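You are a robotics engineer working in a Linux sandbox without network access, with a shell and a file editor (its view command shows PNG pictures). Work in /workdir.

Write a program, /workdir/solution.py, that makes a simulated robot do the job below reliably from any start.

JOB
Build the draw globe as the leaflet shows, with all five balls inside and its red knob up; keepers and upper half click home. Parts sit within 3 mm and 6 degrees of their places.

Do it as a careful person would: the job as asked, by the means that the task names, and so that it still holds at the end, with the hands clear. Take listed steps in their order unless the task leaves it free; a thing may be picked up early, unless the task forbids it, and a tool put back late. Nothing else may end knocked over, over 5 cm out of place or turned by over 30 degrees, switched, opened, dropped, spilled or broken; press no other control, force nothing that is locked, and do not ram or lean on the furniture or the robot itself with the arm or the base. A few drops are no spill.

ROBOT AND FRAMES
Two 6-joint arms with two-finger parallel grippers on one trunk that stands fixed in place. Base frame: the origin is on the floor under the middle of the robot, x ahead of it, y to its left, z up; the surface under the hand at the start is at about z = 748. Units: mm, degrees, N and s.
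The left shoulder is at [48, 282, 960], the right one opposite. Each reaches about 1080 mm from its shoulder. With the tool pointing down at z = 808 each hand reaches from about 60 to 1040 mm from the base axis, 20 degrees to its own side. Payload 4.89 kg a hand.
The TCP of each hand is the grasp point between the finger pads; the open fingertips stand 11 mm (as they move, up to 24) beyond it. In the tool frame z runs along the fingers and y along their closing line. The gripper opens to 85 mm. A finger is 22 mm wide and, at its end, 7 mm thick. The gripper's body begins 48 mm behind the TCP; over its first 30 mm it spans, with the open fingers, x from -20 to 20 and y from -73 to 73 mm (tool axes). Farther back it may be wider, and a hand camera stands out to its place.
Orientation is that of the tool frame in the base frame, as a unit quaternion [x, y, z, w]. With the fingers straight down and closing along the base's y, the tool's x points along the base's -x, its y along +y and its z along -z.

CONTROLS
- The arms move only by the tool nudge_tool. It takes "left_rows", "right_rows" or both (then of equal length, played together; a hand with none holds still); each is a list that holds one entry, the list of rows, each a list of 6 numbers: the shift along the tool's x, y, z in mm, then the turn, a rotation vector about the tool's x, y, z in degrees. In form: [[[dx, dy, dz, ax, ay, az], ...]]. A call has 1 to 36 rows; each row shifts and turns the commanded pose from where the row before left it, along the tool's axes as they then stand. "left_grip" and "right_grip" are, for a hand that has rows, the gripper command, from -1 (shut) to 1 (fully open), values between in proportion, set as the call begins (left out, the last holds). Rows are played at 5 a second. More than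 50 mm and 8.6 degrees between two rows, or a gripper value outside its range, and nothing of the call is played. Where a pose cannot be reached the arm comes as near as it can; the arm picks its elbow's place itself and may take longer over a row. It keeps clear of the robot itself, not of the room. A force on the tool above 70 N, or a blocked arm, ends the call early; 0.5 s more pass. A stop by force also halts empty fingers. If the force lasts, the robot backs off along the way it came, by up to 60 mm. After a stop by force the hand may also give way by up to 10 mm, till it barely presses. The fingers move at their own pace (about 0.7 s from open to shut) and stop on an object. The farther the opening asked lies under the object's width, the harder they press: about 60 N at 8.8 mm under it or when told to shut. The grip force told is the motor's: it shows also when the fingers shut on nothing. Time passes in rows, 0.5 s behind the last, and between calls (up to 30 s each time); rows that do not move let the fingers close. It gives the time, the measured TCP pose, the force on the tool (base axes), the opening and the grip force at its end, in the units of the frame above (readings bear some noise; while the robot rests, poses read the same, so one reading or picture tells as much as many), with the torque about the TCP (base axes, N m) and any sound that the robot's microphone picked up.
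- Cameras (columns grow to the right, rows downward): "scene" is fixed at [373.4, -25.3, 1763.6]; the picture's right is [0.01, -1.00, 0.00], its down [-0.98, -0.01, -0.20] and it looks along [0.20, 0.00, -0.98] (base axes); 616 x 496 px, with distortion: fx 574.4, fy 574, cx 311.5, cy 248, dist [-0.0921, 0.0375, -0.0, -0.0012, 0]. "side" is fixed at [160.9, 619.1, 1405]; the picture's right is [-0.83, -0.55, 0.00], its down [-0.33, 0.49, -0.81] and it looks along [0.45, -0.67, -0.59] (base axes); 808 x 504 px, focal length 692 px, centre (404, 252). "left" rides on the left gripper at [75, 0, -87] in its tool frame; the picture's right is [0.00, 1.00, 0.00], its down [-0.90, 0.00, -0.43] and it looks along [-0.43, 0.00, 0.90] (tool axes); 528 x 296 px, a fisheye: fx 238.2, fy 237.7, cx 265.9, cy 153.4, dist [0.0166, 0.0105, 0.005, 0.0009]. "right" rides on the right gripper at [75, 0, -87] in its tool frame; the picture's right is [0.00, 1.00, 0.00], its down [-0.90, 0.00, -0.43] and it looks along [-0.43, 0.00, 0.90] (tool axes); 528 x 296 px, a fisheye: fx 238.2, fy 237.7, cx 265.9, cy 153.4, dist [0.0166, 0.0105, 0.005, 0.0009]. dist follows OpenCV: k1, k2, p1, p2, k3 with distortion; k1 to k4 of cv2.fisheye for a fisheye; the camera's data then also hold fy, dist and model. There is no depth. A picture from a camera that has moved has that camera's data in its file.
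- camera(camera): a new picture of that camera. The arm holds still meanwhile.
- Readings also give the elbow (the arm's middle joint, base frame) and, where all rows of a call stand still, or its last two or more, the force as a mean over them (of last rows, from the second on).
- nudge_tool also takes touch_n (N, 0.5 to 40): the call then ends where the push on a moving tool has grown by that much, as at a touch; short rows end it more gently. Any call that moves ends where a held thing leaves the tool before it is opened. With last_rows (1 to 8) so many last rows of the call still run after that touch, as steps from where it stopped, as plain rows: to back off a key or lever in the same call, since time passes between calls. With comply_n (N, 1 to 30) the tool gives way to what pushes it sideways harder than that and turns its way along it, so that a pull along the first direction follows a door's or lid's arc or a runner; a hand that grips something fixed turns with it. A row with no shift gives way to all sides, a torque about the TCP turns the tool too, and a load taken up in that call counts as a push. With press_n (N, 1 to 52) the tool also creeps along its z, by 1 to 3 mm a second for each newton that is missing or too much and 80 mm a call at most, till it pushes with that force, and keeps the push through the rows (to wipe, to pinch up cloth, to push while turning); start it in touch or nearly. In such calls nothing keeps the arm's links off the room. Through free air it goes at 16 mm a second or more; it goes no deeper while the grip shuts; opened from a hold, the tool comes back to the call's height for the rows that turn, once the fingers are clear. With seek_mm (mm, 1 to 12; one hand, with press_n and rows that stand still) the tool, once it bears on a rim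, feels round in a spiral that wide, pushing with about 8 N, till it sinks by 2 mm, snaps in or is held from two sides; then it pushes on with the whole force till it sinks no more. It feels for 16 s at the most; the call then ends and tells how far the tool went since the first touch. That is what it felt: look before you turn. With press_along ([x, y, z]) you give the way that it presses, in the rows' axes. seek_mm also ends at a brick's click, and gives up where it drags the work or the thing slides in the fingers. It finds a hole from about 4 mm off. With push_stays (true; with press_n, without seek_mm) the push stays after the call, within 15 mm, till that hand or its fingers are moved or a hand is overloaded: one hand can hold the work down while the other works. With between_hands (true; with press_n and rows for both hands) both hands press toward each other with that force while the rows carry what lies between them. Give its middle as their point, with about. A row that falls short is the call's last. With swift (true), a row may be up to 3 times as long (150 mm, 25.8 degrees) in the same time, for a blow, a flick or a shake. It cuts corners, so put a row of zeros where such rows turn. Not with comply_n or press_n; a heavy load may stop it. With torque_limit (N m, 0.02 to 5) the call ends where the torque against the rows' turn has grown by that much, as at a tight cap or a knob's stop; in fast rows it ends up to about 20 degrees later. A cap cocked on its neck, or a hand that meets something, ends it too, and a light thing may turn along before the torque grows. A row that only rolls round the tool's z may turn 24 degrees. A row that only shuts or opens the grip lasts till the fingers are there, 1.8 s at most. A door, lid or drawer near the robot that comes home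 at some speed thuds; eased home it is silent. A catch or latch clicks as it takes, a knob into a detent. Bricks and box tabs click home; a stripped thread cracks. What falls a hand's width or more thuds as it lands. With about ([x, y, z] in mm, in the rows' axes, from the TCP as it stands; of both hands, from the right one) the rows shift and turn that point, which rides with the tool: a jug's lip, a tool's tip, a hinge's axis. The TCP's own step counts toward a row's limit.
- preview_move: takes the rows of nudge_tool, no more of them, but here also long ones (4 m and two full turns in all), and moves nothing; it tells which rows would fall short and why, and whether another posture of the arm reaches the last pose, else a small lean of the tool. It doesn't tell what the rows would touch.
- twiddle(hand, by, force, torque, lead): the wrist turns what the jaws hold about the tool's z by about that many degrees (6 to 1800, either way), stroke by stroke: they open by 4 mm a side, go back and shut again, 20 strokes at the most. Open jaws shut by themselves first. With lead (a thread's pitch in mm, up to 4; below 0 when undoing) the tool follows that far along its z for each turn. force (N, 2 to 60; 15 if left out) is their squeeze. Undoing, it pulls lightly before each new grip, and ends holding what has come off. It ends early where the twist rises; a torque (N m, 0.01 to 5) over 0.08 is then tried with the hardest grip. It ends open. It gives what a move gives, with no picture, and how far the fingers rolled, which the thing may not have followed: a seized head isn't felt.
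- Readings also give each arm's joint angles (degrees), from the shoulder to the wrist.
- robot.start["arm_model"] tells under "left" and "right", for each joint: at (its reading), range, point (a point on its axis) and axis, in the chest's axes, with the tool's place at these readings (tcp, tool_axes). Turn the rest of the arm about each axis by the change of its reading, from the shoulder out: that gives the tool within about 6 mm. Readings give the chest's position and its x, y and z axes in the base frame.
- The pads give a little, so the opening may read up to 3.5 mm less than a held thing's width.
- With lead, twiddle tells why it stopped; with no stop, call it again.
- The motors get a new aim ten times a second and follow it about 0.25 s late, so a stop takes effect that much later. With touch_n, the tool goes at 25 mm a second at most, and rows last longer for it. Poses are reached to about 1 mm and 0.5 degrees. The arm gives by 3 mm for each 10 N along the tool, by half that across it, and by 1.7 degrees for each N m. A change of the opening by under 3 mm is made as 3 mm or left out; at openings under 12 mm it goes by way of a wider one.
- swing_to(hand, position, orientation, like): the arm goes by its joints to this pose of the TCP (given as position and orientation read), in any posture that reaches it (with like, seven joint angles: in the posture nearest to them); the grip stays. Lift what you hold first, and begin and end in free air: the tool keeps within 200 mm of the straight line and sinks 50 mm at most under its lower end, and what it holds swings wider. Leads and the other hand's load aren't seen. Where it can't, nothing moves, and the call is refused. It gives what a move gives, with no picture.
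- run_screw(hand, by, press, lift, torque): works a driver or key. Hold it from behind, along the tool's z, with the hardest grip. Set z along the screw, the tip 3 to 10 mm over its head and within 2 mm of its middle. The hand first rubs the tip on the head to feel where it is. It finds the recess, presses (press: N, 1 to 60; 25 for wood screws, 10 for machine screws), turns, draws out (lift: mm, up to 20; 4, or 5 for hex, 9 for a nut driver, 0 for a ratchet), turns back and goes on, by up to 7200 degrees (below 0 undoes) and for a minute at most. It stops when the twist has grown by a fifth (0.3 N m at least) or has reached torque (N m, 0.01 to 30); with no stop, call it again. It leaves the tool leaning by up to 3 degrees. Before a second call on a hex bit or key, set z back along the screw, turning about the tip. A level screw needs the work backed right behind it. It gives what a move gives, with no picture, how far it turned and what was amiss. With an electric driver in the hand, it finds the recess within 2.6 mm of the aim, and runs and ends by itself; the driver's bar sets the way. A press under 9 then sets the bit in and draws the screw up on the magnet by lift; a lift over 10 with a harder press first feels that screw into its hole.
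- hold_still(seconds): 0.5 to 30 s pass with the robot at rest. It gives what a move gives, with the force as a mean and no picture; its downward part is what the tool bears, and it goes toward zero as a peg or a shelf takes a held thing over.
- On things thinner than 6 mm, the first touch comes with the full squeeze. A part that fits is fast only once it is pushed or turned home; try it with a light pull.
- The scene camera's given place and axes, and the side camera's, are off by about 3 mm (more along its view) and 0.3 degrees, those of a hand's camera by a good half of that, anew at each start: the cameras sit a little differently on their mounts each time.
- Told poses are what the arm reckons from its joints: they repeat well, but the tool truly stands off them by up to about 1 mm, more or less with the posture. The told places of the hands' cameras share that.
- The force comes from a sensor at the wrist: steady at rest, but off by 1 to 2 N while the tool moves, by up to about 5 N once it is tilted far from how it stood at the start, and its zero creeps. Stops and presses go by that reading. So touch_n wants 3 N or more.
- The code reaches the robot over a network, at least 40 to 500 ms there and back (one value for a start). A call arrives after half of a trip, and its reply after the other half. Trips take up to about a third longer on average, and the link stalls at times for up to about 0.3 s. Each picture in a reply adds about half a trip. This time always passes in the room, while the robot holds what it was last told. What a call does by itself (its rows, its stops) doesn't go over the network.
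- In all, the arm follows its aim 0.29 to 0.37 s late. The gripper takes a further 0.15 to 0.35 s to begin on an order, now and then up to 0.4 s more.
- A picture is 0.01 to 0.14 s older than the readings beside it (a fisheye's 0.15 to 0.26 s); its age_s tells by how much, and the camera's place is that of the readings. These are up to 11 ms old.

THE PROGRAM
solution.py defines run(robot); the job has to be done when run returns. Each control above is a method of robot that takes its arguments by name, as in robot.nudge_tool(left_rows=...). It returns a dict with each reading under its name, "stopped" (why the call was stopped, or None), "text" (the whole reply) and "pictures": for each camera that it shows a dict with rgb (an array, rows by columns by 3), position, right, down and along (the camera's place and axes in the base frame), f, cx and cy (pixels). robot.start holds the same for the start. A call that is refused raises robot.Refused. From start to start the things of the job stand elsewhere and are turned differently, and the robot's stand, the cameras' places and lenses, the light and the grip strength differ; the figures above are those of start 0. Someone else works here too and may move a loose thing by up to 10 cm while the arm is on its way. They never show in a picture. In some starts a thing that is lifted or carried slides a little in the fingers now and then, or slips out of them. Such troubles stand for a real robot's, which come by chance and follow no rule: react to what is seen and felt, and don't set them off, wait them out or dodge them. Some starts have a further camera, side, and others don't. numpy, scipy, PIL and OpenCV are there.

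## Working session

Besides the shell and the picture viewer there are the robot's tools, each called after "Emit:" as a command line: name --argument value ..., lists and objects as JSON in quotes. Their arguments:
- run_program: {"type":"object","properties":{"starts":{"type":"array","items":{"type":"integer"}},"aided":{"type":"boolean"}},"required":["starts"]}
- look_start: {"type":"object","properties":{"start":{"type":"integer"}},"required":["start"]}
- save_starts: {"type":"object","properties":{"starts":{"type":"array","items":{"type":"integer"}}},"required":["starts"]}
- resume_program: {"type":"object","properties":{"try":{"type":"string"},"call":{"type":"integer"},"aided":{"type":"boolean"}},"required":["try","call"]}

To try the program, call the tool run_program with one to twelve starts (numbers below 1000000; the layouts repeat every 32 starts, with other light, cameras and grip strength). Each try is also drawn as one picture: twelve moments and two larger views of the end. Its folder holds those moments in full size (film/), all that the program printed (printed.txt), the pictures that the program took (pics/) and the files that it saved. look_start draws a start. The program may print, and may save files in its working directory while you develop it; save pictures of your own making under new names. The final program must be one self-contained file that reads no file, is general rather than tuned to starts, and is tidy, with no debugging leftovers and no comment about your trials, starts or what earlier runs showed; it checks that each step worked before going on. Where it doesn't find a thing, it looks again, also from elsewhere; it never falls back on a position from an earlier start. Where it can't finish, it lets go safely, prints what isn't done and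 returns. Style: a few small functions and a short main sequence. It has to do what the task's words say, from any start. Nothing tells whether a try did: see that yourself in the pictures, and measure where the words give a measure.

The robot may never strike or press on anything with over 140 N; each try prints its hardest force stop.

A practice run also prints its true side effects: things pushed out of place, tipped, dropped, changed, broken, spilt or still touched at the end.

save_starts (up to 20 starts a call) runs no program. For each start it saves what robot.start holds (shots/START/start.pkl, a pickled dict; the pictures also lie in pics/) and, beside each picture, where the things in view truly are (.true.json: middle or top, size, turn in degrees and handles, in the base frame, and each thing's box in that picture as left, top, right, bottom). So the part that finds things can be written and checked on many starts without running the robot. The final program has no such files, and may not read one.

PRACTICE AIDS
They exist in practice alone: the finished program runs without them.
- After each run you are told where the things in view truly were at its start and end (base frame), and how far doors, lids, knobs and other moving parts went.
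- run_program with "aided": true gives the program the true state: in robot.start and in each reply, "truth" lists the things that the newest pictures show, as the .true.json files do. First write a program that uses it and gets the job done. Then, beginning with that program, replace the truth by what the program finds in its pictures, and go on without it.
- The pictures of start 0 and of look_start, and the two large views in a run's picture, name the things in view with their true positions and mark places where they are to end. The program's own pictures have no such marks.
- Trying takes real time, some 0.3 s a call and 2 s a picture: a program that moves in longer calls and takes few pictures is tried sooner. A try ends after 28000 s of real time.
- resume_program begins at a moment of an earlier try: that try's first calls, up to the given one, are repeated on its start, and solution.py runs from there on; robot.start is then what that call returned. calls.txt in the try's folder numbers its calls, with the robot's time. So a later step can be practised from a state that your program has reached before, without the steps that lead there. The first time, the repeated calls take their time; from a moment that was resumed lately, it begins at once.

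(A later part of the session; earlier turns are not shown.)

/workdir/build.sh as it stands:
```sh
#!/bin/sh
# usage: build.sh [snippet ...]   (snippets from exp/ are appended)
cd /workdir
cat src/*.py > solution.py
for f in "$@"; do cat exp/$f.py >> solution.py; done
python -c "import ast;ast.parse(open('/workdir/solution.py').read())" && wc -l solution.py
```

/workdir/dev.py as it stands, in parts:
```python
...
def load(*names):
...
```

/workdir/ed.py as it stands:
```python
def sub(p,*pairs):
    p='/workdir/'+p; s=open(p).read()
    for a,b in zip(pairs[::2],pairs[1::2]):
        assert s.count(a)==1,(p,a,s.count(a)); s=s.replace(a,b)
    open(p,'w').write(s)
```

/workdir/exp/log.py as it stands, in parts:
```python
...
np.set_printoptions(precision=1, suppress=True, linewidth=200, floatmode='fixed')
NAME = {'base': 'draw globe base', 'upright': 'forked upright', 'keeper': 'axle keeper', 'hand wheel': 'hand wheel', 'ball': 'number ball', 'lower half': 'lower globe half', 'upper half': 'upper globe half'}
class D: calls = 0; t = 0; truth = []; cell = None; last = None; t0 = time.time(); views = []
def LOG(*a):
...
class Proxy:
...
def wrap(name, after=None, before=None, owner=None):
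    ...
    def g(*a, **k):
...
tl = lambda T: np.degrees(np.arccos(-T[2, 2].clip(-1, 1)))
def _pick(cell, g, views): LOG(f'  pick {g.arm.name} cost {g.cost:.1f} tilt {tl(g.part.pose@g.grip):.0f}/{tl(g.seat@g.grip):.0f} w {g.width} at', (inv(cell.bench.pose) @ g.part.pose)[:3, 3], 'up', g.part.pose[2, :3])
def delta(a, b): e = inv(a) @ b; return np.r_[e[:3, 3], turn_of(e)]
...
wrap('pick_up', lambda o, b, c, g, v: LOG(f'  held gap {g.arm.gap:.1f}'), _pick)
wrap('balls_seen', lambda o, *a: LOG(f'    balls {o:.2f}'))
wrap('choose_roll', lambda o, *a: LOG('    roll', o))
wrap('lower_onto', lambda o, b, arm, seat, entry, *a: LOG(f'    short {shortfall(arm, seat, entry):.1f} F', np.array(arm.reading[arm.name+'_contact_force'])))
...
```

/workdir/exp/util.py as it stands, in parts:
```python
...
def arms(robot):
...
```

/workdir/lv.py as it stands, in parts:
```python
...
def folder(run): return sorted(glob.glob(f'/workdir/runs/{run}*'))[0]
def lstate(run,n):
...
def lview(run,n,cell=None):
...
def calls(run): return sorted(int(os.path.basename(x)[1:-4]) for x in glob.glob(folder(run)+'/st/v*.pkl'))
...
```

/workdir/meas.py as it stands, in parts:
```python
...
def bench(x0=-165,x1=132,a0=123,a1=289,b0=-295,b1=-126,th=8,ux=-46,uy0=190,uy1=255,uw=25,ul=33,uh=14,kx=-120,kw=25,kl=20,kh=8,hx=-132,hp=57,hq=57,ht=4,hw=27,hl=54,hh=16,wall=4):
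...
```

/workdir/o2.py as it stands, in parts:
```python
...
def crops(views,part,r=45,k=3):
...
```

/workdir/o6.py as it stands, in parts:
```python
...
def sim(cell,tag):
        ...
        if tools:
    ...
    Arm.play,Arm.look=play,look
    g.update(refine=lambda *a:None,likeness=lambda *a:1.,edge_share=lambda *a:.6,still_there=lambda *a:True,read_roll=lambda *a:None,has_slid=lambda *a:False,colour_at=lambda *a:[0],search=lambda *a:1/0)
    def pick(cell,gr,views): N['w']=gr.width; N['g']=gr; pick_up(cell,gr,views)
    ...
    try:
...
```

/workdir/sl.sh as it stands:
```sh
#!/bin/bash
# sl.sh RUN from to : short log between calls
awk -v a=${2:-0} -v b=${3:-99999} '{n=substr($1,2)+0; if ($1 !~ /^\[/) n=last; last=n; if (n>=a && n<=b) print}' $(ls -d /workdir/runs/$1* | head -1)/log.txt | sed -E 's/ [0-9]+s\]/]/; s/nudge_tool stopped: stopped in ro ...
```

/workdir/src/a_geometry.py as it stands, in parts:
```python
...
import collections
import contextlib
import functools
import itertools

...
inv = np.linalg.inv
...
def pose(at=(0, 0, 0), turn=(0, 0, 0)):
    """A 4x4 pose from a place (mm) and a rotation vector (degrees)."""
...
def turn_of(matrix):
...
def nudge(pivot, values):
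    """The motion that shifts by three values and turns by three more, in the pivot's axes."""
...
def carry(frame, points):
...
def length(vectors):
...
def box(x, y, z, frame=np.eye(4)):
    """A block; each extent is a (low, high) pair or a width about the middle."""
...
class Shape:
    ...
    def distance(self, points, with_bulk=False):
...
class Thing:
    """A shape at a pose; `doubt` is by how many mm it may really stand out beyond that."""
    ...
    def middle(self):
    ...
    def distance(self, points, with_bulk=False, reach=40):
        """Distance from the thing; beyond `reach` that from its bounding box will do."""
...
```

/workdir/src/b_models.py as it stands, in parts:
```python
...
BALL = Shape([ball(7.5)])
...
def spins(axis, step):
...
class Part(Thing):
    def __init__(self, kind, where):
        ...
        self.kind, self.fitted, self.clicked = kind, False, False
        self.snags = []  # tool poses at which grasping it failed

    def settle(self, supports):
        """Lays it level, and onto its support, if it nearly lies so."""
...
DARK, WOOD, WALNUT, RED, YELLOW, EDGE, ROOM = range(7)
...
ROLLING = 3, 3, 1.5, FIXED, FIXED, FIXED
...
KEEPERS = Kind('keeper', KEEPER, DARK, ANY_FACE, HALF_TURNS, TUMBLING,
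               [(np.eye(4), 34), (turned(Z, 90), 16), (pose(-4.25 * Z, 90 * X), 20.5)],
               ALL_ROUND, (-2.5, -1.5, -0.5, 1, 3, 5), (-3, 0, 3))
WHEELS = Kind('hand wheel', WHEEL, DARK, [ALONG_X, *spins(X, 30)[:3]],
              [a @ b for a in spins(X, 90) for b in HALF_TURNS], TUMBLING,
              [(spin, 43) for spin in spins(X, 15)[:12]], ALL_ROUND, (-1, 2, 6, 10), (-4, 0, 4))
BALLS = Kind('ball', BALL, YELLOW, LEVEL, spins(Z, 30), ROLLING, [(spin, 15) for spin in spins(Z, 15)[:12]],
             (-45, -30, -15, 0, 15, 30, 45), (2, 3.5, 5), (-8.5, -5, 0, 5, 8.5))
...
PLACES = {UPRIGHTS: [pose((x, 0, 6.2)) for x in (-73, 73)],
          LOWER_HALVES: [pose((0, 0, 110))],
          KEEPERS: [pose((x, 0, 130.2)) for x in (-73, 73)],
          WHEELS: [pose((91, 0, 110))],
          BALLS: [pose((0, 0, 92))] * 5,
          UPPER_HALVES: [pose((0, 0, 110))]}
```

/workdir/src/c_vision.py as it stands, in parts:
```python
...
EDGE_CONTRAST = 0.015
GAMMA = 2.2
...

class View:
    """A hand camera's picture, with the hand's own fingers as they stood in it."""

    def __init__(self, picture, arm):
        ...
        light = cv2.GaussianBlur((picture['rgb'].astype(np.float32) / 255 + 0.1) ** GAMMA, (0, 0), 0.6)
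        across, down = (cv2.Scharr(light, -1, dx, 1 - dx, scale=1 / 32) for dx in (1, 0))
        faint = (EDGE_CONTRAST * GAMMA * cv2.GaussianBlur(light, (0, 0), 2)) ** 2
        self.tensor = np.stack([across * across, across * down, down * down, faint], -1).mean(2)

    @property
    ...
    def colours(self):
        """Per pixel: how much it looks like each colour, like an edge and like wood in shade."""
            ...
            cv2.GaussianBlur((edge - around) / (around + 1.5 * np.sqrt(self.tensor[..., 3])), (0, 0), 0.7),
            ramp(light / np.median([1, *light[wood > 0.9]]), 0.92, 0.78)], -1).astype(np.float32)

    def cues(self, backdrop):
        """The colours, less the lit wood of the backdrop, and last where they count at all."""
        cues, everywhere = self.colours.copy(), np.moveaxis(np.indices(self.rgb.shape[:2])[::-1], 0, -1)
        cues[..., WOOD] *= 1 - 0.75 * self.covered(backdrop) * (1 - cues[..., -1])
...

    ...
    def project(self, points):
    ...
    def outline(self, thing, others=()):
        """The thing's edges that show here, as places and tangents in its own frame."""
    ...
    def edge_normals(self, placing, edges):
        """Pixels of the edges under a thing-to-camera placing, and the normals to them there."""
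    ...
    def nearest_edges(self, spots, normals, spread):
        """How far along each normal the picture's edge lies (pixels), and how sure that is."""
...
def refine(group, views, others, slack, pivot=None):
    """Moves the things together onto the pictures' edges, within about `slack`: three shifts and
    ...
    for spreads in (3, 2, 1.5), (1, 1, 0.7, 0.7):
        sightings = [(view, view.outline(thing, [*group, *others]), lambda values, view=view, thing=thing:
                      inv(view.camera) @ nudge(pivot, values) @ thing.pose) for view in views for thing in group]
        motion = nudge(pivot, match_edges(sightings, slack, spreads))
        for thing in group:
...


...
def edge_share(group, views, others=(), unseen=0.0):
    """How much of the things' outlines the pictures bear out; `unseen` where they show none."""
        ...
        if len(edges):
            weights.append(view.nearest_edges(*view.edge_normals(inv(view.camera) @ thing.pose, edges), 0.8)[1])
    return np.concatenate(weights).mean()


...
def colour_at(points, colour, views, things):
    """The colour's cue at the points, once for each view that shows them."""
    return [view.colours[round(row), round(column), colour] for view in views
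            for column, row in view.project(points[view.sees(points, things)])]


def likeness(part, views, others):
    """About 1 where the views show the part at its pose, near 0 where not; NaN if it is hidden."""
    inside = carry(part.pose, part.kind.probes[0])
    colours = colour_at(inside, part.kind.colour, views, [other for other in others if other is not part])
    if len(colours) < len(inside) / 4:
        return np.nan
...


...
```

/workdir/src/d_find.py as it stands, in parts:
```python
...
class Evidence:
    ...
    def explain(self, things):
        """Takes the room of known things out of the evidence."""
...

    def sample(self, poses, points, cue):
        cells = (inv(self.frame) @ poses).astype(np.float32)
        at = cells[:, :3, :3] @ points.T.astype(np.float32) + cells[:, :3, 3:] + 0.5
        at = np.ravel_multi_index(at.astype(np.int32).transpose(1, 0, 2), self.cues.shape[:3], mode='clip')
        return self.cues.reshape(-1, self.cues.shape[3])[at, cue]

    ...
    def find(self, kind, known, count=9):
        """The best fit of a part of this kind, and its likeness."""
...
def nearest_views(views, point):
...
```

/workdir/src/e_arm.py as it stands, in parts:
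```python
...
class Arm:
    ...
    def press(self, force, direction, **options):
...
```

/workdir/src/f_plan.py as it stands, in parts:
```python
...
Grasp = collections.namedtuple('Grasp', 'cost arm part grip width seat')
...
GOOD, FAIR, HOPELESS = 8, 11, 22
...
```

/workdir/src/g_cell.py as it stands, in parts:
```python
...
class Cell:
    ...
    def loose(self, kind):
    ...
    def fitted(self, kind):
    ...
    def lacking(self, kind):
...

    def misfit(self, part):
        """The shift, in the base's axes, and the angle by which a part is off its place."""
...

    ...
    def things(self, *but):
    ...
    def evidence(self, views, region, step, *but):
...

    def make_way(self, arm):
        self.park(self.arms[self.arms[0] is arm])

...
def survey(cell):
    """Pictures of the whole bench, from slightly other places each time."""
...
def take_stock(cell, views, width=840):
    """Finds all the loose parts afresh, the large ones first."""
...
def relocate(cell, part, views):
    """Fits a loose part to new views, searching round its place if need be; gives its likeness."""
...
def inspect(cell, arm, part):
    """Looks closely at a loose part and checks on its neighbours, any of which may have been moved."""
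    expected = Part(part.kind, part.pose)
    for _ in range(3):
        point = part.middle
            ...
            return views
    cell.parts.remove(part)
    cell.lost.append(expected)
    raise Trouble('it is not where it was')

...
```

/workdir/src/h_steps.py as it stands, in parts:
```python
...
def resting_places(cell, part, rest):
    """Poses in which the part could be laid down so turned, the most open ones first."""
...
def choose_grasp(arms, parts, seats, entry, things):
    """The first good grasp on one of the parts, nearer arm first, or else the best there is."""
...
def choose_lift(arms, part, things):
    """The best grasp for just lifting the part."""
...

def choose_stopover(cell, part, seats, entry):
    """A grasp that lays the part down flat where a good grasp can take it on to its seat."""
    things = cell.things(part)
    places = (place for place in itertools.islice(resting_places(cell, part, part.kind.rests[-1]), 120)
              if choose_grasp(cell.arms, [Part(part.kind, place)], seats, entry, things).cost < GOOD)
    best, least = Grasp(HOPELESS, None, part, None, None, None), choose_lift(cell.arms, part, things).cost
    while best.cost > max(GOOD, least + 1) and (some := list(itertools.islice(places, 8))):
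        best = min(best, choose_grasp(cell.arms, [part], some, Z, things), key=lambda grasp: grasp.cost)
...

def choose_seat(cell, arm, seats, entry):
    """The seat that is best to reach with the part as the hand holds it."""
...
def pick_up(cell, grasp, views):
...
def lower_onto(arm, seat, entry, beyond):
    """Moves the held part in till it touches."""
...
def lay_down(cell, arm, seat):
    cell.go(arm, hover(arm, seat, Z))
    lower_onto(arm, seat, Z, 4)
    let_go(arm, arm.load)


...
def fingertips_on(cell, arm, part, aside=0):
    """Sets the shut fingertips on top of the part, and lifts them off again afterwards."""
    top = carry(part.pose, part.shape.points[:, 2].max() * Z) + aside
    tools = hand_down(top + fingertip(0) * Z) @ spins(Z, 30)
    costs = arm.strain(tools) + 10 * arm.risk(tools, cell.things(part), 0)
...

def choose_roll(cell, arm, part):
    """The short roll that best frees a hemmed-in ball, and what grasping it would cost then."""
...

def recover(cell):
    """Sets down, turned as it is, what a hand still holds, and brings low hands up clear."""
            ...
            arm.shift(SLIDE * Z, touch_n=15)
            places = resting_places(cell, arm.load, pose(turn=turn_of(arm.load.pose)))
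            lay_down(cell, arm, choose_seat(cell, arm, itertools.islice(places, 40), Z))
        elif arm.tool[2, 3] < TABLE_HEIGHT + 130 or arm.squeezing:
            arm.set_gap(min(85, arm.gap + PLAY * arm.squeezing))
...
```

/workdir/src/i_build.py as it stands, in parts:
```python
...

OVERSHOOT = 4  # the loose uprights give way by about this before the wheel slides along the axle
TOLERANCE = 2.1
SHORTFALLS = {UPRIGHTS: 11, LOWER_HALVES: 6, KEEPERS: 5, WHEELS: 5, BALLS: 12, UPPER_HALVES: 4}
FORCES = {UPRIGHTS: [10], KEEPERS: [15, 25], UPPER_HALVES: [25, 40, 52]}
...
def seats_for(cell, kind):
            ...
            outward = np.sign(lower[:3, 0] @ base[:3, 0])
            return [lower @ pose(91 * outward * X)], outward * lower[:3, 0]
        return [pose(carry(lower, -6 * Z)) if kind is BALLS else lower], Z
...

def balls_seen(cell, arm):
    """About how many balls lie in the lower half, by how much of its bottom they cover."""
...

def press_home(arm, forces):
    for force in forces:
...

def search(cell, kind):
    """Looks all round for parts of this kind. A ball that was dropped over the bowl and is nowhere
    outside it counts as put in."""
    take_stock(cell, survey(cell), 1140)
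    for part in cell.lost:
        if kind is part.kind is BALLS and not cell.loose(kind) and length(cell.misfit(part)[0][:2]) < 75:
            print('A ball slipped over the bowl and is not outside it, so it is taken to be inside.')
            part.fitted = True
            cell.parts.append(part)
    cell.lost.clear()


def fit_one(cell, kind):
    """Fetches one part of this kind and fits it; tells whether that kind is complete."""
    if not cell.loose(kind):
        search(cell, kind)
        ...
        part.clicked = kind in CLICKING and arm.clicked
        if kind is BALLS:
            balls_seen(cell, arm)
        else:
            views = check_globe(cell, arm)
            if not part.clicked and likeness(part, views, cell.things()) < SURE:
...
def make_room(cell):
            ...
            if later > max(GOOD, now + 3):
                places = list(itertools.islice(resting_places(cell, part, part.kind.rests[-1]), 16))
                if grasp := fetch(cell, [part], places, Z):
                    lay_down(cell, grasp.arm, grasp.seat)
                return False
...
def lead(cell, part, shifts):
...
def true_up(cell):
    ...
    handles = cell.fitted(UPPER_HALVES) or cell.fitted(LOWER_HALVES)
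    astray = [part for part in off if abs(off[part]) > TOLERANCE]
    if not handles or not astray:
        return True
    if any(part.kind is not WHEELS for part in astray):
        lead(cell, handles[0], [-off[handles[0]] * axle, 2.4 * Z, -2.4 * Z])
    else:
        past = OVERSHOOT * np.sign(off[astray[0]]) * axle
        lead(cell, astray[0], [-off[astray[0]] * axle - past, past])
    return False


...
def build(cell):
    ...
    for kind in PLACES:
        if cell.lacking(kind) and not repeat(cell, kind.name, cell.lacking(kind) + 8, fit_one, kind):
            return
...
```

```bash
cd /workdir; cat > p3.py <<'E'
from lv import *
np.set_printoptions(precision=1,suppress=True,linewidth=200)
cell,v=lview('020_start45',189); B=cell.bench.pose
for p in cell.parts: print(p.kind.name,(inv(B)@p.pose)[:3,3],p.pose[2,:3],end='; ')
part=cell.loose(KEEPERS)[0]; views=[lview('020_start45',n,cell)[1] for n in (185,187,189)]
print(relocate(cell,part,views),(inv(B)@part.pose).round(2))
print('lift',choose_lift(cell.arms,part,cell.things(part)).cost)
print('stop',choose_stopover(cell,part,*seats_for(cell,KEEPERS)).cost)
E
python p3.py; W=150 ./sl.sh 020_start35 222 250 | grep -v "like ";
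```

```text
base [ 0.6 -0.1 -0. ] [-0. -0.  1.]; upper half [  25.3 -206.2    8. ] [0. 0. 1.]; lower half [  0.7  -0.9 110.2] [-0.  0.  1.]; upright [ 0.6 71.9  6.2] [-0.  0.  1.]; upright [  0.3 -72.2   6.2] [-0. -0.  1.]; hand wheel [-130.8  -60.3   21.5] [0.  1.  0.2]; keeper [-108.1  -37.4    9.4] [ 0.2 -0.1 -1. ]; keeper [  0.8  73.1 130.2] [0. 0. 1.]; ball [-108.7 -211.6   15.5] [0. 0. 1.]; ball [ -89.3 -143.9   12.7] [0. 0. 1.]; ball [  41.1 -292.7   15.5] [-0.  0.  1.]; ball [-171.5  -55.     7.5] [-0.  0.  1.]; ball [-109.6 -210.6   25. ] [0. 0. 1.]; 0.9967578097232868 [[   0.3    0.9   -0.1 -108. ]
 [   0.9   -0.3    0.2  -37.4]
 [   0.2   -0.1   -1.     9.2]
 [   0.     0.     0.     1. ]]
lift 5.194833632888376
stop 22
[227] pick right cost 2.0 tilt 0/0 w 15 at [1.4 -303.2 7.5] up [0.0 -0.0 1.0]
[230] there True ball edge 0.44 err[-1.5 0.9 0.5] tilt 0/49 yaw -0/-33.0
[235] held gap 14.7
[237] sighted 0.63 [0.1 -0.0 -0.1] err[-1.5 1.3 0.4] tilt 0/49 yaw 150/117.0
[239] short -2.5 F [0.5 0.3 1.0]
[243] balls 6.76
[243] == ball (real 1209s cpu 117s)
[249] pick right cost 1.2 tilt 0/0 w 15 at [-127.1 -248.6 15.5] up [0.0 -0.0 1.0]
```

```bash
cd /workdir; grep -E "globe|== lead|NOT IN|short -4" runs/020_start35/log.txt | grep -v like | sed -E 's/ +/ /g' | cut -c1-170 | tail -7; python tr.py 020_start35 218 220 222 356 358; grep -h "like relocate ball" runs/019*/log.txt runs/020*/log.txt | awk '{print $6}' | sort -n | tr '\n' ' '; cat > p4.py <<'E'
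from lv import *
np.set_printoptions(precision=2,suppress=True,linewidth=200)
for run in sys.argv[1:]:
    C=calls(run); cell,_=lview(run,min(n for n in C if n>40)); V=[lview(run,n,cell)[1] for n in C if n<=40]
    st=lstate(run,min(int(os.path.basename(x)[:-4]) for x in glob.glob(folder(run)+'/st/[0-9]*.pkl'))); cell.parts=st.parts; cell.base=st.base
    T={tuple(t['centre']) for v in V for t in v.truth if t['name']=='number ball'}; T=np.array(list(T))
    cell.parts=[p for p in cell.parts if p.kind is not BALLS]
    ev=cell.evidence(V, box((-216, 220), 840, (-7.5, 135), cell.bench.pose), 3); o=[]
    for _ in range(7):
        p,like=ev.find(BALLS,cell.things()); vs=nearest_views(V,p.middle); sh=edge_share([p],vs,cell.things())
        o.append(f'{length(T-p.middle).min():.0f}mm c{like-sh/2:.2f} s{sh:.2f}'); cell.parts.append(p); ev.explain([p])
    print(run,' | '.join(o),flush=True)
E
(python p4.py 020_start45 020_start43 020_start35 020_start38 > /tmp/a.txt 2>&1 &); python p4.py 020_start40 020_start42 020_start44 020_start47 020_start56; cat /tmp/a.txt
```

```text
[166 421s] globe low[0.6 0.3] upr[0.0 0.4] upr[-0.1 -0.3] kee[ 0.1 -0.2] base moved [-0.1 -0.0 0.2]
[192 514s] globe low[0.7 0.2] upr[-0.1 1.0] upr[ 0.3 -0.4] kee[ 1.1 -0.4] kee[-0.2 -0.1] base moved [ 0.2 -0.1 -0.1]
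[212 606s] short -4.0 F [ 2.1 -0.2 3.3]
[221 628s] globe low[-1.8 0.2] upr[-0.1 0.2] upr[ 0.1 -0.4] han[ 2.0 -0.2] kee[1.3 0.1] kee[-0.5 0.1] base moved [-1.1 -0.1 0.2]
[359 991s] globe upp[-0.9 -0.1] low[-0.9 0.4] upr[-0.3 0.3] upr[-0.6 -0.6] han[2.8 0.1] kee[ 0.0 -0.9] kee[-0.5 0.2] base moved [0.9 0.3 0.1]
[359 991s] == lead hand wheel [-6.8 0.9 0.0]
[374 1043s] globe upp[-1.3 0.1] low[-1.3 0.2] upr[-0.4 1.0] upr[-0.4 -0.6] han[-0.5 0.1] kee[ 0.4 -0.1] kee[-0.5 -0.1] base moved [-0.0 0.2 0.0]
0.03 0.73 0.75 0.78 0.80 0.81 0.82 0.82 0.83 0.83 0.84 0.84 0.85 0.85 0.86 0.87 0.87 0.88 0.88 0.88 0.88 0.89 0.90 0.90 0.90 0.90 0.91 0.91 0.91 0.92 0.92 0.92 0.92 0.92 0.93 0.94 0.94 0.94 0.95 0.95 0.95 0.95 0.96 0.97 0.97 0.97 0.97 0.98 0.98 0.99 0.99 0.99 0.99 1.00 1.00 1.00 1.00 1.01 1.01 1.01 1.02 1.02 1.02 1.02 1.03 1.03 1.05 1.08 1.08 1.15 1.21 1.21 1.23 1.23 1.23 1.24 1.24 1.24 1.24 1.24 1.25 1.26 1.27 1.28 1.33 1.37 020_start40 1mm c1.00 s0.61 | 1mm c0.78 s0.49 | 1mm c0.72 s0.58 | 2mm c0.63 s0.57 | 2mm c0.66 s0.48 | 10mm c0.42 s0.15 | 8mm c-0.03 s0.06
020_start42 1mm c0.84 s0.57 | 1mm c0.84 s0.42 | 2mm c0.67 s0.67 | 1mm c0.68 s0.60 | 2mm c0.69 s0.40 | 14mm c0.38 s0.28 | 17mm c0.41 s0.08
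020_start44 1mm c1.00 s0.53 | 1mm c0.76 s0.52 | 1mm c0.82 s0.32 | 1mm c0.68 s0.52 | 1mm c0.57 s0.43 | 11mm c0.55 s0.18 | 10mm c0.44 s0.14
020_start47 3mm c1.00 s0.73 | 2mm c0.74 s0.63 | 2mm c0.76 s0.53 | 2mm c0.83 s0.33 | 3mm c0.86 s0.37 | 167mm c0.09 s0.09 | 150mm c0.49 s0.04
020_start56 2mm c1.00 s0.47 | 1mm c0.70 s0.60 | 1mm c0.86 s0.33 | 2mm c0.69 s0.54 | 2mm c0.72 s0.39 | 14mm c0.54 s0.11 | 12mm c0.49 s0.12
020_start45 1mm c1.00 s0.34 | 1mm c0.86 s0.38 | 3mm c0.93 s0.35 | 1mm c0.68 s0.63 | 1mm c0.58 s0.63 | 12mm c0.31 s0.18 | 9mm c-0.14 s0.28
020_start43 3mm c0.79 s0.41 | 2mm c0.73 s0.47 | 2mm c0.63 s0.48 | 2mm c0.54 s0.56 | 5mm c0.70 s0.13 | 10mm c0.47 s0.13 | 9mm c0.57 s0.21
020_start35 2mm c0.96 s0.44 | 2mm c0.97 s0.44 | 3mm c0.82 s0.21 | 3mm c0.75 s0.29 | 2mm c0.62 s0.51 | 20mm c0.84 s0.22 | 7mm c-0.05 s0.10
020_start38 1mm c0.69 s0.49 | 2mm c0.62 s0.61 | 1mm c0.73 s0.27 | 1mm c0.62 s0.56 | 1mm c0.60 s0.35 | 12mm c0.18 s0.07 | 7mm c-0.06 s0.13
```

```bash
cd /workdir; python - <<'E'
from lv import *
rows=[]
cell,v=lview('020_start43',298); part=min(cell.loose(BALLS),key=lambda p:length(p.middle-(536,-204,755)))
V=[lview('020_start43',n,cell)[1] for n in (291,293,295,298)]
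rows.append(crops(V,part,33,4))
def rep(p): s=edge_share([p],V[:3],cell.things(part)); return f'{likeness(p,V[:3],cell.things(part))-s/2:.2f} {s:.2f}'
print(rep(part),part.middle.round(1))
for d in X,Y,-X,-Y:
    p=Part(BALLS,pose(4*d)@part.pose); refine([p],V[:3],cell.things(part),ROLLING); p.settle(cell.supports); print(rep(p),p.middle.round(1))
cv2.imwrite('v/a.png',np.vstack(rows))
E
python tr.py 020_start35 219 221 357 359 372 374
```

```text
0.78 0.20 [ 531.6 -206.6  755.5]
0.68 0.19 [ 534.5 -205.9  755.5]
0.67 0.19 [ 530.9 -201.8  752.8]
0.86 0.18 [ 531.  -206.6  750.4]
0.77 0.16 [ 530.8 -208.5  755.5]
219 base [708.0, 14.0, 752.0] -8.0 upr[-73.7  -0.3  65. ]t0 upr[72.8 -0.9 65. ]t0 low[-2.  -0.3 85. ]t0 whe[ 92.9  -0.1 110. ]t0 kee[-73.7  -0.3 127. ]t0 kee[ 72.8  -0.9 127. ]t0
221 base [708.0, 14.0, 752.0] -8.0 upr[-73.7  -0.3  65. ]t0 upr[72.8 -0.9 65. ]t0 low[-2.  -0.3 85. ]t0 whe[ 92.9  -0.1 110. ]t0 kee[-73.7  -0.3 127. ]t0 kee[ 72.8  -0.9 127. ]t0
357 base [708.0, 14.0, 752.0] -8.0 upr[-72.7  -0.1  65. ]t0 upr[73.7  0.3 65. ]t0 low[-1.  -0.1 85. ]t1 bal[-13.9  -1.9  73. ]t67 bal[-0.1  1.  80. ]t146 bal[-7.8 12.  73. ]t79 bal[  1.8 -12.9  73. ]t102 bal[13.   0.8 73. ]t53 whe[ 93.9   0.1 110. ]t1 kee[-72.7  -0.1 127. ]t0 kee[ 73.7   0.3 127. ]t0 upp[ -1.   -0.1 148. ]t1
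359 base [708.0, 14.0, 752.0] -8.0 upr[-72.7  -0.1  65. ]t0 upr[73.7  0.3 65. ]t0 low[-1.  -0.1 85. ]t1 bal[-13.9  -1.9  73. ]t67 bal[-0.1  1.  80. ]t146 bal[-7.8 12.  73. ]t79 bal[  1.8 -12.9  73. ]t102 bal[13.   0.8 73. ]t53 whe[ 93.9   0.1 110. ]t1 kee[-72.7  -0.1 127. ]t0 kee[ 73.7   0.3 127. ]t0 upp[ -1.   -0.1 148. ]t1
372 base [708.0, 14.0, 752.0] -8.0 upr[-73.7  -0.3  65. ]t0 upr[72.7  0.1 65. ]t0 low[-1.  -0.1 85. ]t0 bal[-14.9  -2.1  73. ]t68 bal[-1.1  0.9 80. ]t145 bal[-8.7 11.9 73. ]t79 bal[  0.8 -13.   73. ]t101 bal[12.2 -0.3 73. ]t52 whe[ 90.8   0.6 110. ]t0 kee[-73.7  -0.3 127. ]t0 kee[ 72.7   0.1 127. ]t0 upp[ -1.   -0.1 148. ]t0
374 base [708.0, 14.0, 752.0] -8.0 upr[-73.7  -0.3  65. ]t0 upr[72.7  0.1 65. ]t0 low[-1.  -0.1 85. ]t0 bal[-14.9  -2.1  73. ]t68 bal[-1.1  0.9 80. ]t145 bal[-8.7 11.9 73. ]t79 bal[  0.8 -13.   73. ]t101 bal[12.2 -0.3 73. ]t52 whe[ 90.8   0.6 110. ]t0 kee[-73.7  -0.3 127. ]t0 kee[ 72.7   0.1 127. ]t0 upp[ -1.   -0.1 148. ]t0
```

View /workdir/v/a.png

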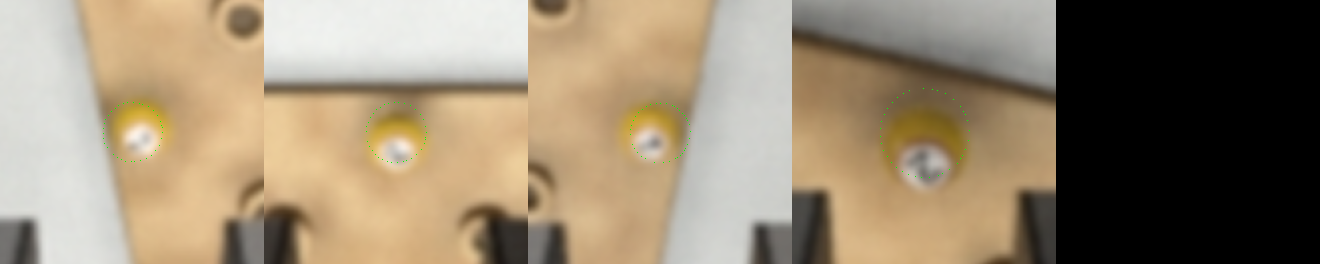

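```bash
cd /workdir; cat > p5.py <<'E'
from lv import *
import copy,re
np.set_printoptions(precision=2,suppress=True,linewidth=200)
def tens(img,faint):
    a,d=(cv2.Scharr(img,-1,dx,1-dx,scale=1/32) for dx in (1,0))
    return np.stack([a*a,a*d,d*d,np.full_like(a,faint**2)],-1)
def variant(v,k):
    w=copy.copy(v); logs=np.log(v.rgb+8); ch=(logs[...,0]+logs[...,1])/2-logs[...,2]
    if k==1: w.tensor=tens(cv2.GaussianBlur(v.colours[...,YELLOW].astype(np.float32),(0,0),.8),.05)
    if k==2: w.tensor=tens(ch,.04)
    if k==3: w.tensor=tens(cv2.morphologyEx(ch,cv2.MORPH_CLOSE,cv2.getStructuringElement(cv2.MORPH_ELLIPSE,(11,11))),.04)
    return w
R=[]
for run in sys.argv[1:]:
    C=calls(run); E=[]
    for l in open(folder(run)+'/log.txt'):
        if 'like relocate ball' not in l: continue
        n=int(l[1:].split()[0]); ns=[c for c in C if c<=n][-3:]; cell,v=lview(run,ns[-1]); V=[lview(run,k,cell)[1] for k in ns]
        axis=V[-1].camera; T=[np.array(t['centre'])+[0,0,.5] for w in V for t in w.truth if t['name']=='number ball']
        t=min(T,key=lambda t:length(V[-1].project(t[None])[0]-V[-1].centre)); 
        if length(V[-1].project(t[None])[0]-V[-1].centre)>40: continue
        part=min(cell.loose(BALLS),key=lambda p:length(p.middle-t)); others=cell.things(part); e=[]
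        for k in range(4):
            W=[variant(w,k) for w in V]; o=[]
            for d in 0*X,3*X,-3*Y,-3*X+2*Y:
                p=Part(BALLS,pose(t+d)); refine([p],W,others,ROLLING); p.settle(cell.supports); o.append([*(p.middle-t)[:2],edge_share([p],W,others)])
            e.append(o)
        E.append(e)
    E=np.array(E); E[...,:2]-=np.median(E[...,:2].reshape(-1,2),0); R.append(E)
R=np.concatenate(R); err=length(R[...,:2])
for k in range(4): print(k,len(R),'err pct',np.percentile(err[:,k],[50,90,97,100]),'share',np.percentile(R[:,k,0,2],[0,10,50]))
E
(python p5.py 020_start43 020_start35 020_start38 020_start56 019_start0 019_start24 019_start9 > /tmp/a.txt 2>&1 &); python p5.py 020_start40 020_start42 020_start44 020_start47 019_start1 019_start14 019_start7; sleep 15; cat /tmp/a.txt
```

```text
0 37 err pct [0.57 3.33 4.62 5.25] share [0.23 0.29 0.57]
1 37 err pct [0.37 1.09 1.92 2.28] share [0.24 0.26 0.38]
2 37 err pct [0.24 1.11 1.55 1.79] share [0.32 0.41 0.46]
3 37 err pct [0.22 1.13 1.54 1.78] share [0.3  0.38 0.45]
```

```bash
cat /tmp/a.txt
```

```text
0 49 err pct [0.29 2.02 4.53 6.48] share [0.15 0.24 0.49]
1 49 err pct [0.37 1.22 1.95 2.15] share [0.25 0.28 0.4 ]
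2 49 err pct [0.25 0.59 0.79 1.41] share [0.32 0.41 0.49]
3 49 err pct [0.28 0.57 0.71 1.47] share [0.31 0.38 0.45]
```

```bash
cd /workdir; python - <<'E'
import cv2,numpy as np
a=cv2.imread('start0/pics/000_scene.png'); b=cv2.imread('runs/020_start40/film.png'); print(a.shape,b.shape)
cv2.imwrite('v/a.png',b[int(b.shape[0]*.58):])
E
python - <<'E'
import json,glob
d=json.load(open(glob.glob('/workdir/shots/0/pics/*scene*.true.json')[0]))
d=d if isinstance(d,list) else d.get('things',d)
print({k for t in d for k in t}); print([(t['name'],t['size']) for t in d if 'wheel' in t['name'] or 'lower' in t['name']])
E
```

```text
(496, 616, 3) (1000, 1280, 3)
{'yaw', 'size', 'box', 'tilt', 'centre', 'foot_top_z', 'name'}
[('lower globe half', [200.0, 108.0, 63.0]), ('hand wheel', [16.0, 43.0, 43.0])]
```

View /workdir/v/a.png

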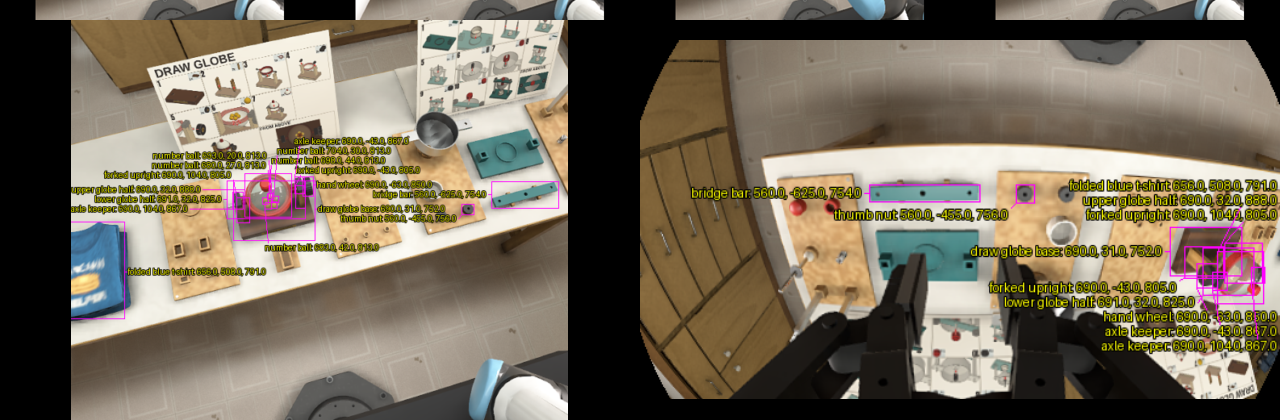

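```bash
cd /workdir; python - <<'E'
from ed import sub
sub('src/a_geometry.py','import contextlib\n','import contextlib\nimport copy\n')
sub('src/b_models.py','WHEELS: [pose((91, 0, 110))]','WHEELS: [pose((90.5, 0, 110))]',
"""        self.snags = []  # tool poses at which grasping it failed
""","""        self.snags = []  # tool poses at which grasping it failed
        self.laid_at = np.zeros(3)
""")
sub('src/c_vision.py','''class View:
''','''def edge_tensor(image, faint):
    """Per pixel: the products of the image's slopes, and the square of a slope too faint to count."""
    across, down = (cv2.Scharr(image, -1, dx, 1 - dx, scale=1 / 32) for dx in (1, 0))
    return np.stack([across * across, across * down, down * down, faint ** 2], -1)


class View:
''','''        across, down = (cv2.Scharr(light, -1, dx, 1 - dx, scale=1 / 32) for dx in (1, 0))
        faint = (EDGE_CONTRAST * GAMMA * cv2.GaussianBlur(light, (0, 0), 2)) ** 2
        self.tensor = np.stack([across * across, across * down, down * down, faint], -1).mean(2)
''','''        self.tensor = edge_tensor(light, EDGE_CONTRAST * GAMMA * cv2.GaussianBlur(light, (0, 0), 2)).mean(2)

    @functools.cached_property
    def by_hue(self):
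        view, yellow = copy.copy(self), np.log(self.rgb + 8) @ np.float32([0.5, 0.5, -1])
        view.tensor = edge_tensor(yellow, np.full_like(yellow, 0.04))
        return view

    def suited_to(self, thing):
        """This view; for a ball, which is about as bright as wood, with the edges of hue instead."""
        return self.by_hue if thing.shape is BALL else self
''',
"0.92, 0.78)], -1).astype(np.float32)","0.92, 0.78)], -1).astype(np.float16)",
"cues, everywhere = self.colours.copy(), np.moveaxis(np.indices(self.rgb.shape[:2])[::-1], 0, -1)",
"cues, everywhere = self.colours.astype(np.float32), np.moveaxis(np.indices(self.rgb.shape[:2])[::-1], 0, -1)",
'''        sightings = [(view, view.outline(thing, [*group, *others]), lambda values, view=view, thing=thing:
                      inv(view.camera) @ nudge(pivot, values) @ thing.pose) for view in views for thing in group]
''','''        sightings = [(view.suited_to(thing), view.outline(thing, [*group, *others]),
                      lambda values, view=view, thing=thing: inv(view.camera) @ nudge(pivot, values) @ thing.pose)
                     for view in views for thing in group]
''',
'''            weights.append(view.nearest_edges(*view.edge_normals(inv(view.camera) @ thing.pose, edges), 0.8)[1])
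''','''            spots, normals = view.edge_normals(inv(view.camera) @ thing.pose, edges)
            weights.append(view.suited_to(thing).nearest_edges(spots, normals, 0.8)[1])
''',
"return [view.colours[round(row), round(column), colour] for","return [float(view.colours[round(row), round(column), colour]) for",
'''    colours = colour_at(inside, part.kind.colour, views, [other for other in others if other is not part])
''','''    opaque = [Thing(other.shape.filled, other.pose) for other in others if other is not part]
    colours = colour_at(inside, part.kind.colour, views, opaque)
''')
sub('src/d_find.py','''    def sample(self, poses, points, cue):
        cells =''','''    def sample(self, poses, points, cue):
        if len(poses) > 4000:
            return np.vstack([self.sample(half, points, cue) for half in np.array_split(poses, 2)])
        cells =''')
sub('src/g_cell.py','''    def make_way(self, arm):''','''    def nearer_arm(self, part):
        return self.arms[int(part.middle[1] < 0)]

    def make_way(self, arm):''')
s=open('src/h_steps.py').read()
a=s.index('def choose_roll'); b=s.index('def recover')
s=s[:a]+'''def choose_drag(cell, arm, part):
    """The short way along the ground that best frees a hemmed-in part, and what grasping it would
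    cost then."""
    things, best = cell.things(part), (HOPELESS, None)
    points = carry(pose(Z) @ part.pose, part.shape.points)
    for reach, spin in itertools.product((0.3, 0.55, 0.8, 1.05), spins(Z, 45)):
        way = reach * part.kind.size * (cell.bench.pose @ spin)[:3, 0]
        room = distance(things, points + np.linspace(0, way, 5)[:, None], True).min(1)
        if best[0] > GOOD / 2 and room.min() >= min(0, room[0]):
            cost = choose_lift([arm], Part(part.kind, pose(way) @ part.pose), things).cost
            best = min(best, (cost, way), key=lambda choice: choice[0])
    return best


def drag(cell, arm, part, way):
    """Draws a part along under the fingertips; a ball rolls, and so goes half as far as they do."""
    stroke = 2 * way if part.kind is BALLS else way
    with fingertips_on(cell, arm, part, (way - stroke) / 2):
        arm.press(5, -Z)
        arm.shift(stroke, 2, touch_n=20)
    part.pose = pose(way) @ part.pose


def fetch(cell, parts, seats, entry):
    """Picks up the handiest part and gives the grasp; or, where no good grasp leads to a seat, only
    brings the part to a better place."""
    _, arm, part, *_ = choose_grasp(cell.arms, parts, seats, entry, cell.things())
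    views = inspect(cell, arm, part)
    shift, angle = cell.misfit(part)
    if length(shift) < 6 and angle < 10:
        part.fitted = True
        return None
    grasp = direct = choose_grasp(cell.arms, [part], seats, entry, cell.things())
    if grasp.cost > FAIR and (other := choose_stopover(cell, part, seats, entry)).cost < grasp.cost - 2:
        grasp = other
    if grasp.cost > FAIR and length(part.middle - part.laid_at) > 15:
        if (other := choose_move(cell, part)).cost < grasp.cost - 3:
            grasp = other
    if grasp.cost > FAIR and (lift := choose_lift(cell.arms, part, cell.things()).cost) > FAIR:
        cost, way = choose_drag(cell, arm, part)
        if cost < lift - 3:
            return drag(cell, arm, part, way)
    pick_up(cell, grasp, views if grasp.arm is arm else inspect(cell, grasp.arm, part))
    return grasp if grasp is direct else lay_down(cell, grasp.arm, grasp.seat)


'''+s[b:]
open('src/h_steps.py','w').write(s)
sub('src/h_steps.py','''def choose_seat(cell''','''def open_places(cell, part):
    """Some poses on open ground for the part, turned as it is."""
    return list(itertools.islice(resting_places(cell, part, pose(turn=turn_of(part.pose))), 32))


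def choose_move(cell, part):
    """A grasp that takes the part to open ground."""
    return choose_grasp(cell.arms, [part], open_places(cell, part), Z, cell.things())


def choose_seat(cell''',
'''            places = resting_places(cell, arm.load, pose(turn=turn_of(arm.load.pose)))
            lay_down(cell, arm, choose_seat(cell, arm, itertools.islice(places, 40), Z))
''','''            lay_down(cell, arm, choose_seat(cell, arm, open_places(cell, arm.load), Z))
''',
'''    lower_onto(arm, seat, Z, 4)
''','''    lower_onto(arm, seat, Z, 4)
    arm.load.laid_at = arm.load.middle
''',
'''    top = carry(part.pose, part.shape.points[:, 2].max() * Z) + aside
''','''    points = carry(part.pose, part.shape.points)
    top = points[points[:, 2] > points[:, 2].max() - 2.5].mean(0)
    top = (*top[:2], points[:, 2].max()) + aside * np.ones(3)
''')
s=open('src/i_build.py').read()
a=s.index('def balls_seen'); b=s.index('def press_home')
s=s[:a]+s[b:]
a=s.index('def search'); b=s.index('def fit_one')
s=s[:a]+'''def search(cell, kind):
    """Looks all round, and then closely, for parts of this kind. Balls that left the fingers over
    the bowl count as inside it once they are not found outside."""
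    over_bowl = [part for part in cell.lost if part.kind is BALLS and length(cell.misfit(part)[0][:2]) < 75]
    take_stock(cell, survey(cell), 1140)
    for part in cell.loose(kind):
        with contextlib.suppress(Trouble):
            inspect(cell, cell.nearer_arm(part), part)
    for part in over_bowl[:cell.lacking(BALLS) - len(cell.loose(BALLS))]:
        part.fitted = True
        cell.parts.append(part)
    cell.lost.clear()


'''+s[b:]
open('src/i_build.py','w').write(s)
sub('src/i_build.py','''        if kind is BALLS:
            balls_seen(cell, arm)
        else:
''','''        if kind is BALLS and not cell.lacking(kind):
            cell.lose(part)
        elif kind is not BALLS:
''','OVERSHOOT = 4 ','OVERSHOOT = 6 ','TOLERANCE = 2.1\n','',
'lower @ pose(91 * outward * X)','lower @ pose(PLACES[kind][0][0, 3] * outward * X)',
'''    astray = [part for part in off if abs(off[part]) > TOLERANCE]
    if not handles or not astray:
        return True
    if any(part.kind is not WHEELS for part in astray):
        lead(cell, handles[0], [-off[handles[0]] * axle, 2.4 * Z, -2.4 * Z])
    else:
        past = OVERSHOOT * np.sign(off[astray[0]]) * axle
        lead(cell, astray[0], [-off[astray[0]] * axle - past, past])
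    return False
''','''    if handles and any(abs(off[part]) > 2.1 for part in off if part.kind is not WHEELS):
        lead(cell, handles[0], [-off[handles[0]] * axle, 2.4 * Z, -2.4 * Z])
        return False
    for wheel in cell.fitted(WHEELS):
        if abs(beyond := off[wheel] - off[handles[0]] / 2) > 1.5:
            past = OVERSHOOT * np.sign(beyond) * axle
            lead(cell, wheel, [-off[wheel] * axle - past, past])
            return False
    return True
''','cell.lacking(kind) + 8','cell.lacking(kind) + 10',
'''                places = list(itertools.islice(resting_places(cell, part, part.kind.rests[-1]), 16))
                if grasp := fetch(cell, [part], places, Z):
''','''                if grasp := fetch(cell, [part], open_places(cell, part), Z):
''')
sub('src/g_cell.py','''    def misfit(self, part):''','''    def lose(self, part):
        """Counts a part as missing until a search tells where it is."""
        self.parts.remove(part)
        self.lost.append(part)

    def misfit(self, part):''','''    expected = Part(part.kind, part.pose)
''','''    expected = part.pose
''','''    cell.parts.remove(part)
    cell.lost.append(expected)
''','''    part.pose = expected
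    cell.lose(part)
''')
sub('exp/log.py',"wrap('balls_seen', lambda o, *a: LOG(f'    balls {o:.2f}'))\nwrap('choose_roll'","wrap('choose_move', lambda o, *a: LOG(f'    move aside {o.cost:.1f}'))\nwrap('choose_drag'",
"def _pick(cell, g, views): LOG(","def _pick(cell, g, views): g.grip is None or LOG(")
E
./build.sh; cat > p3.py <<'E'
from lv import *
import time
np.set_printoptions(precision=1,suppress=True,linewidth=200)
cell,v=lview('020_start45',189); B=cell.bench.pose
part=cell.loose(KEEPERS)[0]; views=[lview('020_start45',n,cell)[1] for n in (185,187,189)]
print(relocate(cell,part,views)); t=time.time()
print('move',choose_move(cell,part).cost,time.time()-t); print(choose_drag(cell,cell.arms[0],part),time.time()-t)
cell=lstate('019_start24',311); part=cell.loose(BALLS)[0]; B=cell.bench.pose
t=time.time(); c,w=choose_drag(cell,cell.arms[1],part); print((inv(B)@part.pose)[:3,3],c,w@B[:3,:3],time.time()-t)
print('move',choose_move(cell,part).cost,time.time()-t)
E
(/usr/bin/time -f %MkB python p4.py 020_start45 020_start43 020_start35 020_start47 > /tmp/a.txt 2>&1 || python p4.py 020_start45 020_start43 020_start35 020_start47 > /tmp/a.txt 2>&1) & python p3.py; wait; cat /tmp/a.txt
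```

```text
1675 solution.py
0.9967578097232868
move 5.194623310497917 1.2652549743652344
(np.float64(5.133211806735776), array([22.5,  0. ,  0. ])) 4.8532936573028564
[-119.5   -1.2   11.5] 7.47297438336317 [-10.4   0.    0. ] 14.458752632141113
move 22 48.32106924057007
020_start45 1mm c1.00 s0.57 | 2mm c0.90 s0.56 | 1mm c0.87 s0.45 | 1mm c0.59 s0.54 | 4mm c0.54 s0.51 | 9mm c-0.01 s0.03 | 6mm c-0.03 s0.05
020_start43 2mm c0.71 s0.38 | 3mm c0.73 s0.42 | 2mm c0.61 s0.39 | 2mm c0.55 s0.49 | 5mm c0.57 s0.40 | 13mm c0.46 s0.07 | 10mm c0.42 s0.06
020_start35 3mm c0.96 s0.46 | 1mm c0.93 s0.28 | 1mm c0.79 s0.42 | 2mm c0.72 s0.49 | 4mm c0.43 s0.50 | 10mm c0.89 s0.16 | 9mm c0.98 s0.31
020_start47 2mm c1.00 s0.50 | 2mm c0.83 s0.54 | 2mm c0.74 s0.65 | 2mm c0.85 s0.55 | 2mm c0.76 s0.43 | 147mm c-0.02 s0.04 | 152mm c-0.03 s0.06
```

```bash
cd /workdir; python - <<'E'
from ed import sub
s=open('src/h_steps.py').read()
a=s.index('    grasp = direct = choose_grasp'); b=s.index('    pick_up(cell, grasp, views if')
s=s[:a]+'''    grasp = direct = choose_grasp(cell.arms, [part], seats, entry, cell.things())
    if direct.cost > FAIR:
        lift = choose_lift(cell.arms, part, cell.things()).cost
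        cost, way = choose_drag(cell, arm, part) if lift > FAIR else (lift, None)
        if cost < lift - 3:
            return drag(cell, arm, part, way)
        grasp = cheaper(grasp, choose_stopover(cell, part, seats, entry, lift))
        if grasp.cost > max(FAIR, lift + 2) and length(part.middle - part.laid_at) > 15:
            grasp = cheaper(grasp, choose_grasp(cell.arms, [part], open_places(cell, part), Z, cell.things()))
'''+s[b:]
a=s.index('def choose_move'); b=s.index('def choose_seat')
s=s[:a]+s[b:]
open('src/h_steps.py','w').write(s)
sub('src/h_steps.py','''def choose_stopover(cell, part, seats, entry):
    """A grasp that lays the part down flat where a good grasp can take it on to its seat."""
''','''def cheaper(grasp, other):
    """The other grasp if it is clearly the better one."""
    return other if other.cost < grasp.cost - 2 else grasp


def choose_stopover(cell, part, seats, entry, least):
    """A grasp that lays the part down flat where a good grasp can take it on to its seat; none can
    cost less than `least`."""
''','''    best, least = Grasp(HOPELESS, None, part, None, None, None), choose_lift(cell.arms, part, things).cost
''','''    best = Grasp(HOPELESS, None, part, None, None, None)
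''')
sub('src/i_build.py','''        with contextlib.suppress(Trouble):
            inspect(cell, cell.nearer_arm(part), part)
''','''        with contextlib.suppress(Trouble):
            if part in cell.parts:
                inspect(cell, cell.nearer_arm(part), part)
''')
sub('exp/log.py',"wrap('choose_move', lambda o, *a: LOG(f'    move aside {o.cost:.1f}'))\n","wrap('cheaper', lambda o, b, g, h: LOG(f'    cheaper {g.cost:.1f} {h.cost:.1f}'))\n")
E
./build.sh; sed -i 's/search=lambda \*a:1\/0/take_stock=lambda *a:None/' o6.py; (timeout 550 python o6.py 3 8 > /tmp/o3.txt 2>&1 &) ; timeout 550 python o6.py 24 ; sleep 20; cat /tmp/o3.txt; ./build.sh log
cat > sm.sh <<'E'
#!/bin/bash
# sm.sh RUNPREFIX : one line of events and the final misfits per start
for d in /workdir/runs/$1*; do echo "${d##*start}: $(grep -E 'TROUBLE|NOT IN|== lead|  roll|cheaper|Error' $d/log.txt | sed -E 's/ [0-9]+s\]/]/; s/ in \[.*//; s/ +/ /g; s/!! TROUBLE //; s/np.float64//' | cut -c1-60 | tr '\n' ';') $(grep END $d/log.txt | sed 's/.*END//')"; done
E
chmod +x sm.sh
```

```text
1676 solution.py
24   stopover keeper
24 done 2737 126 136s
3   stopover ball
3   stopover ball
3   stopover keeper
3 done 3033 136 113s
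1759 solution.py
```

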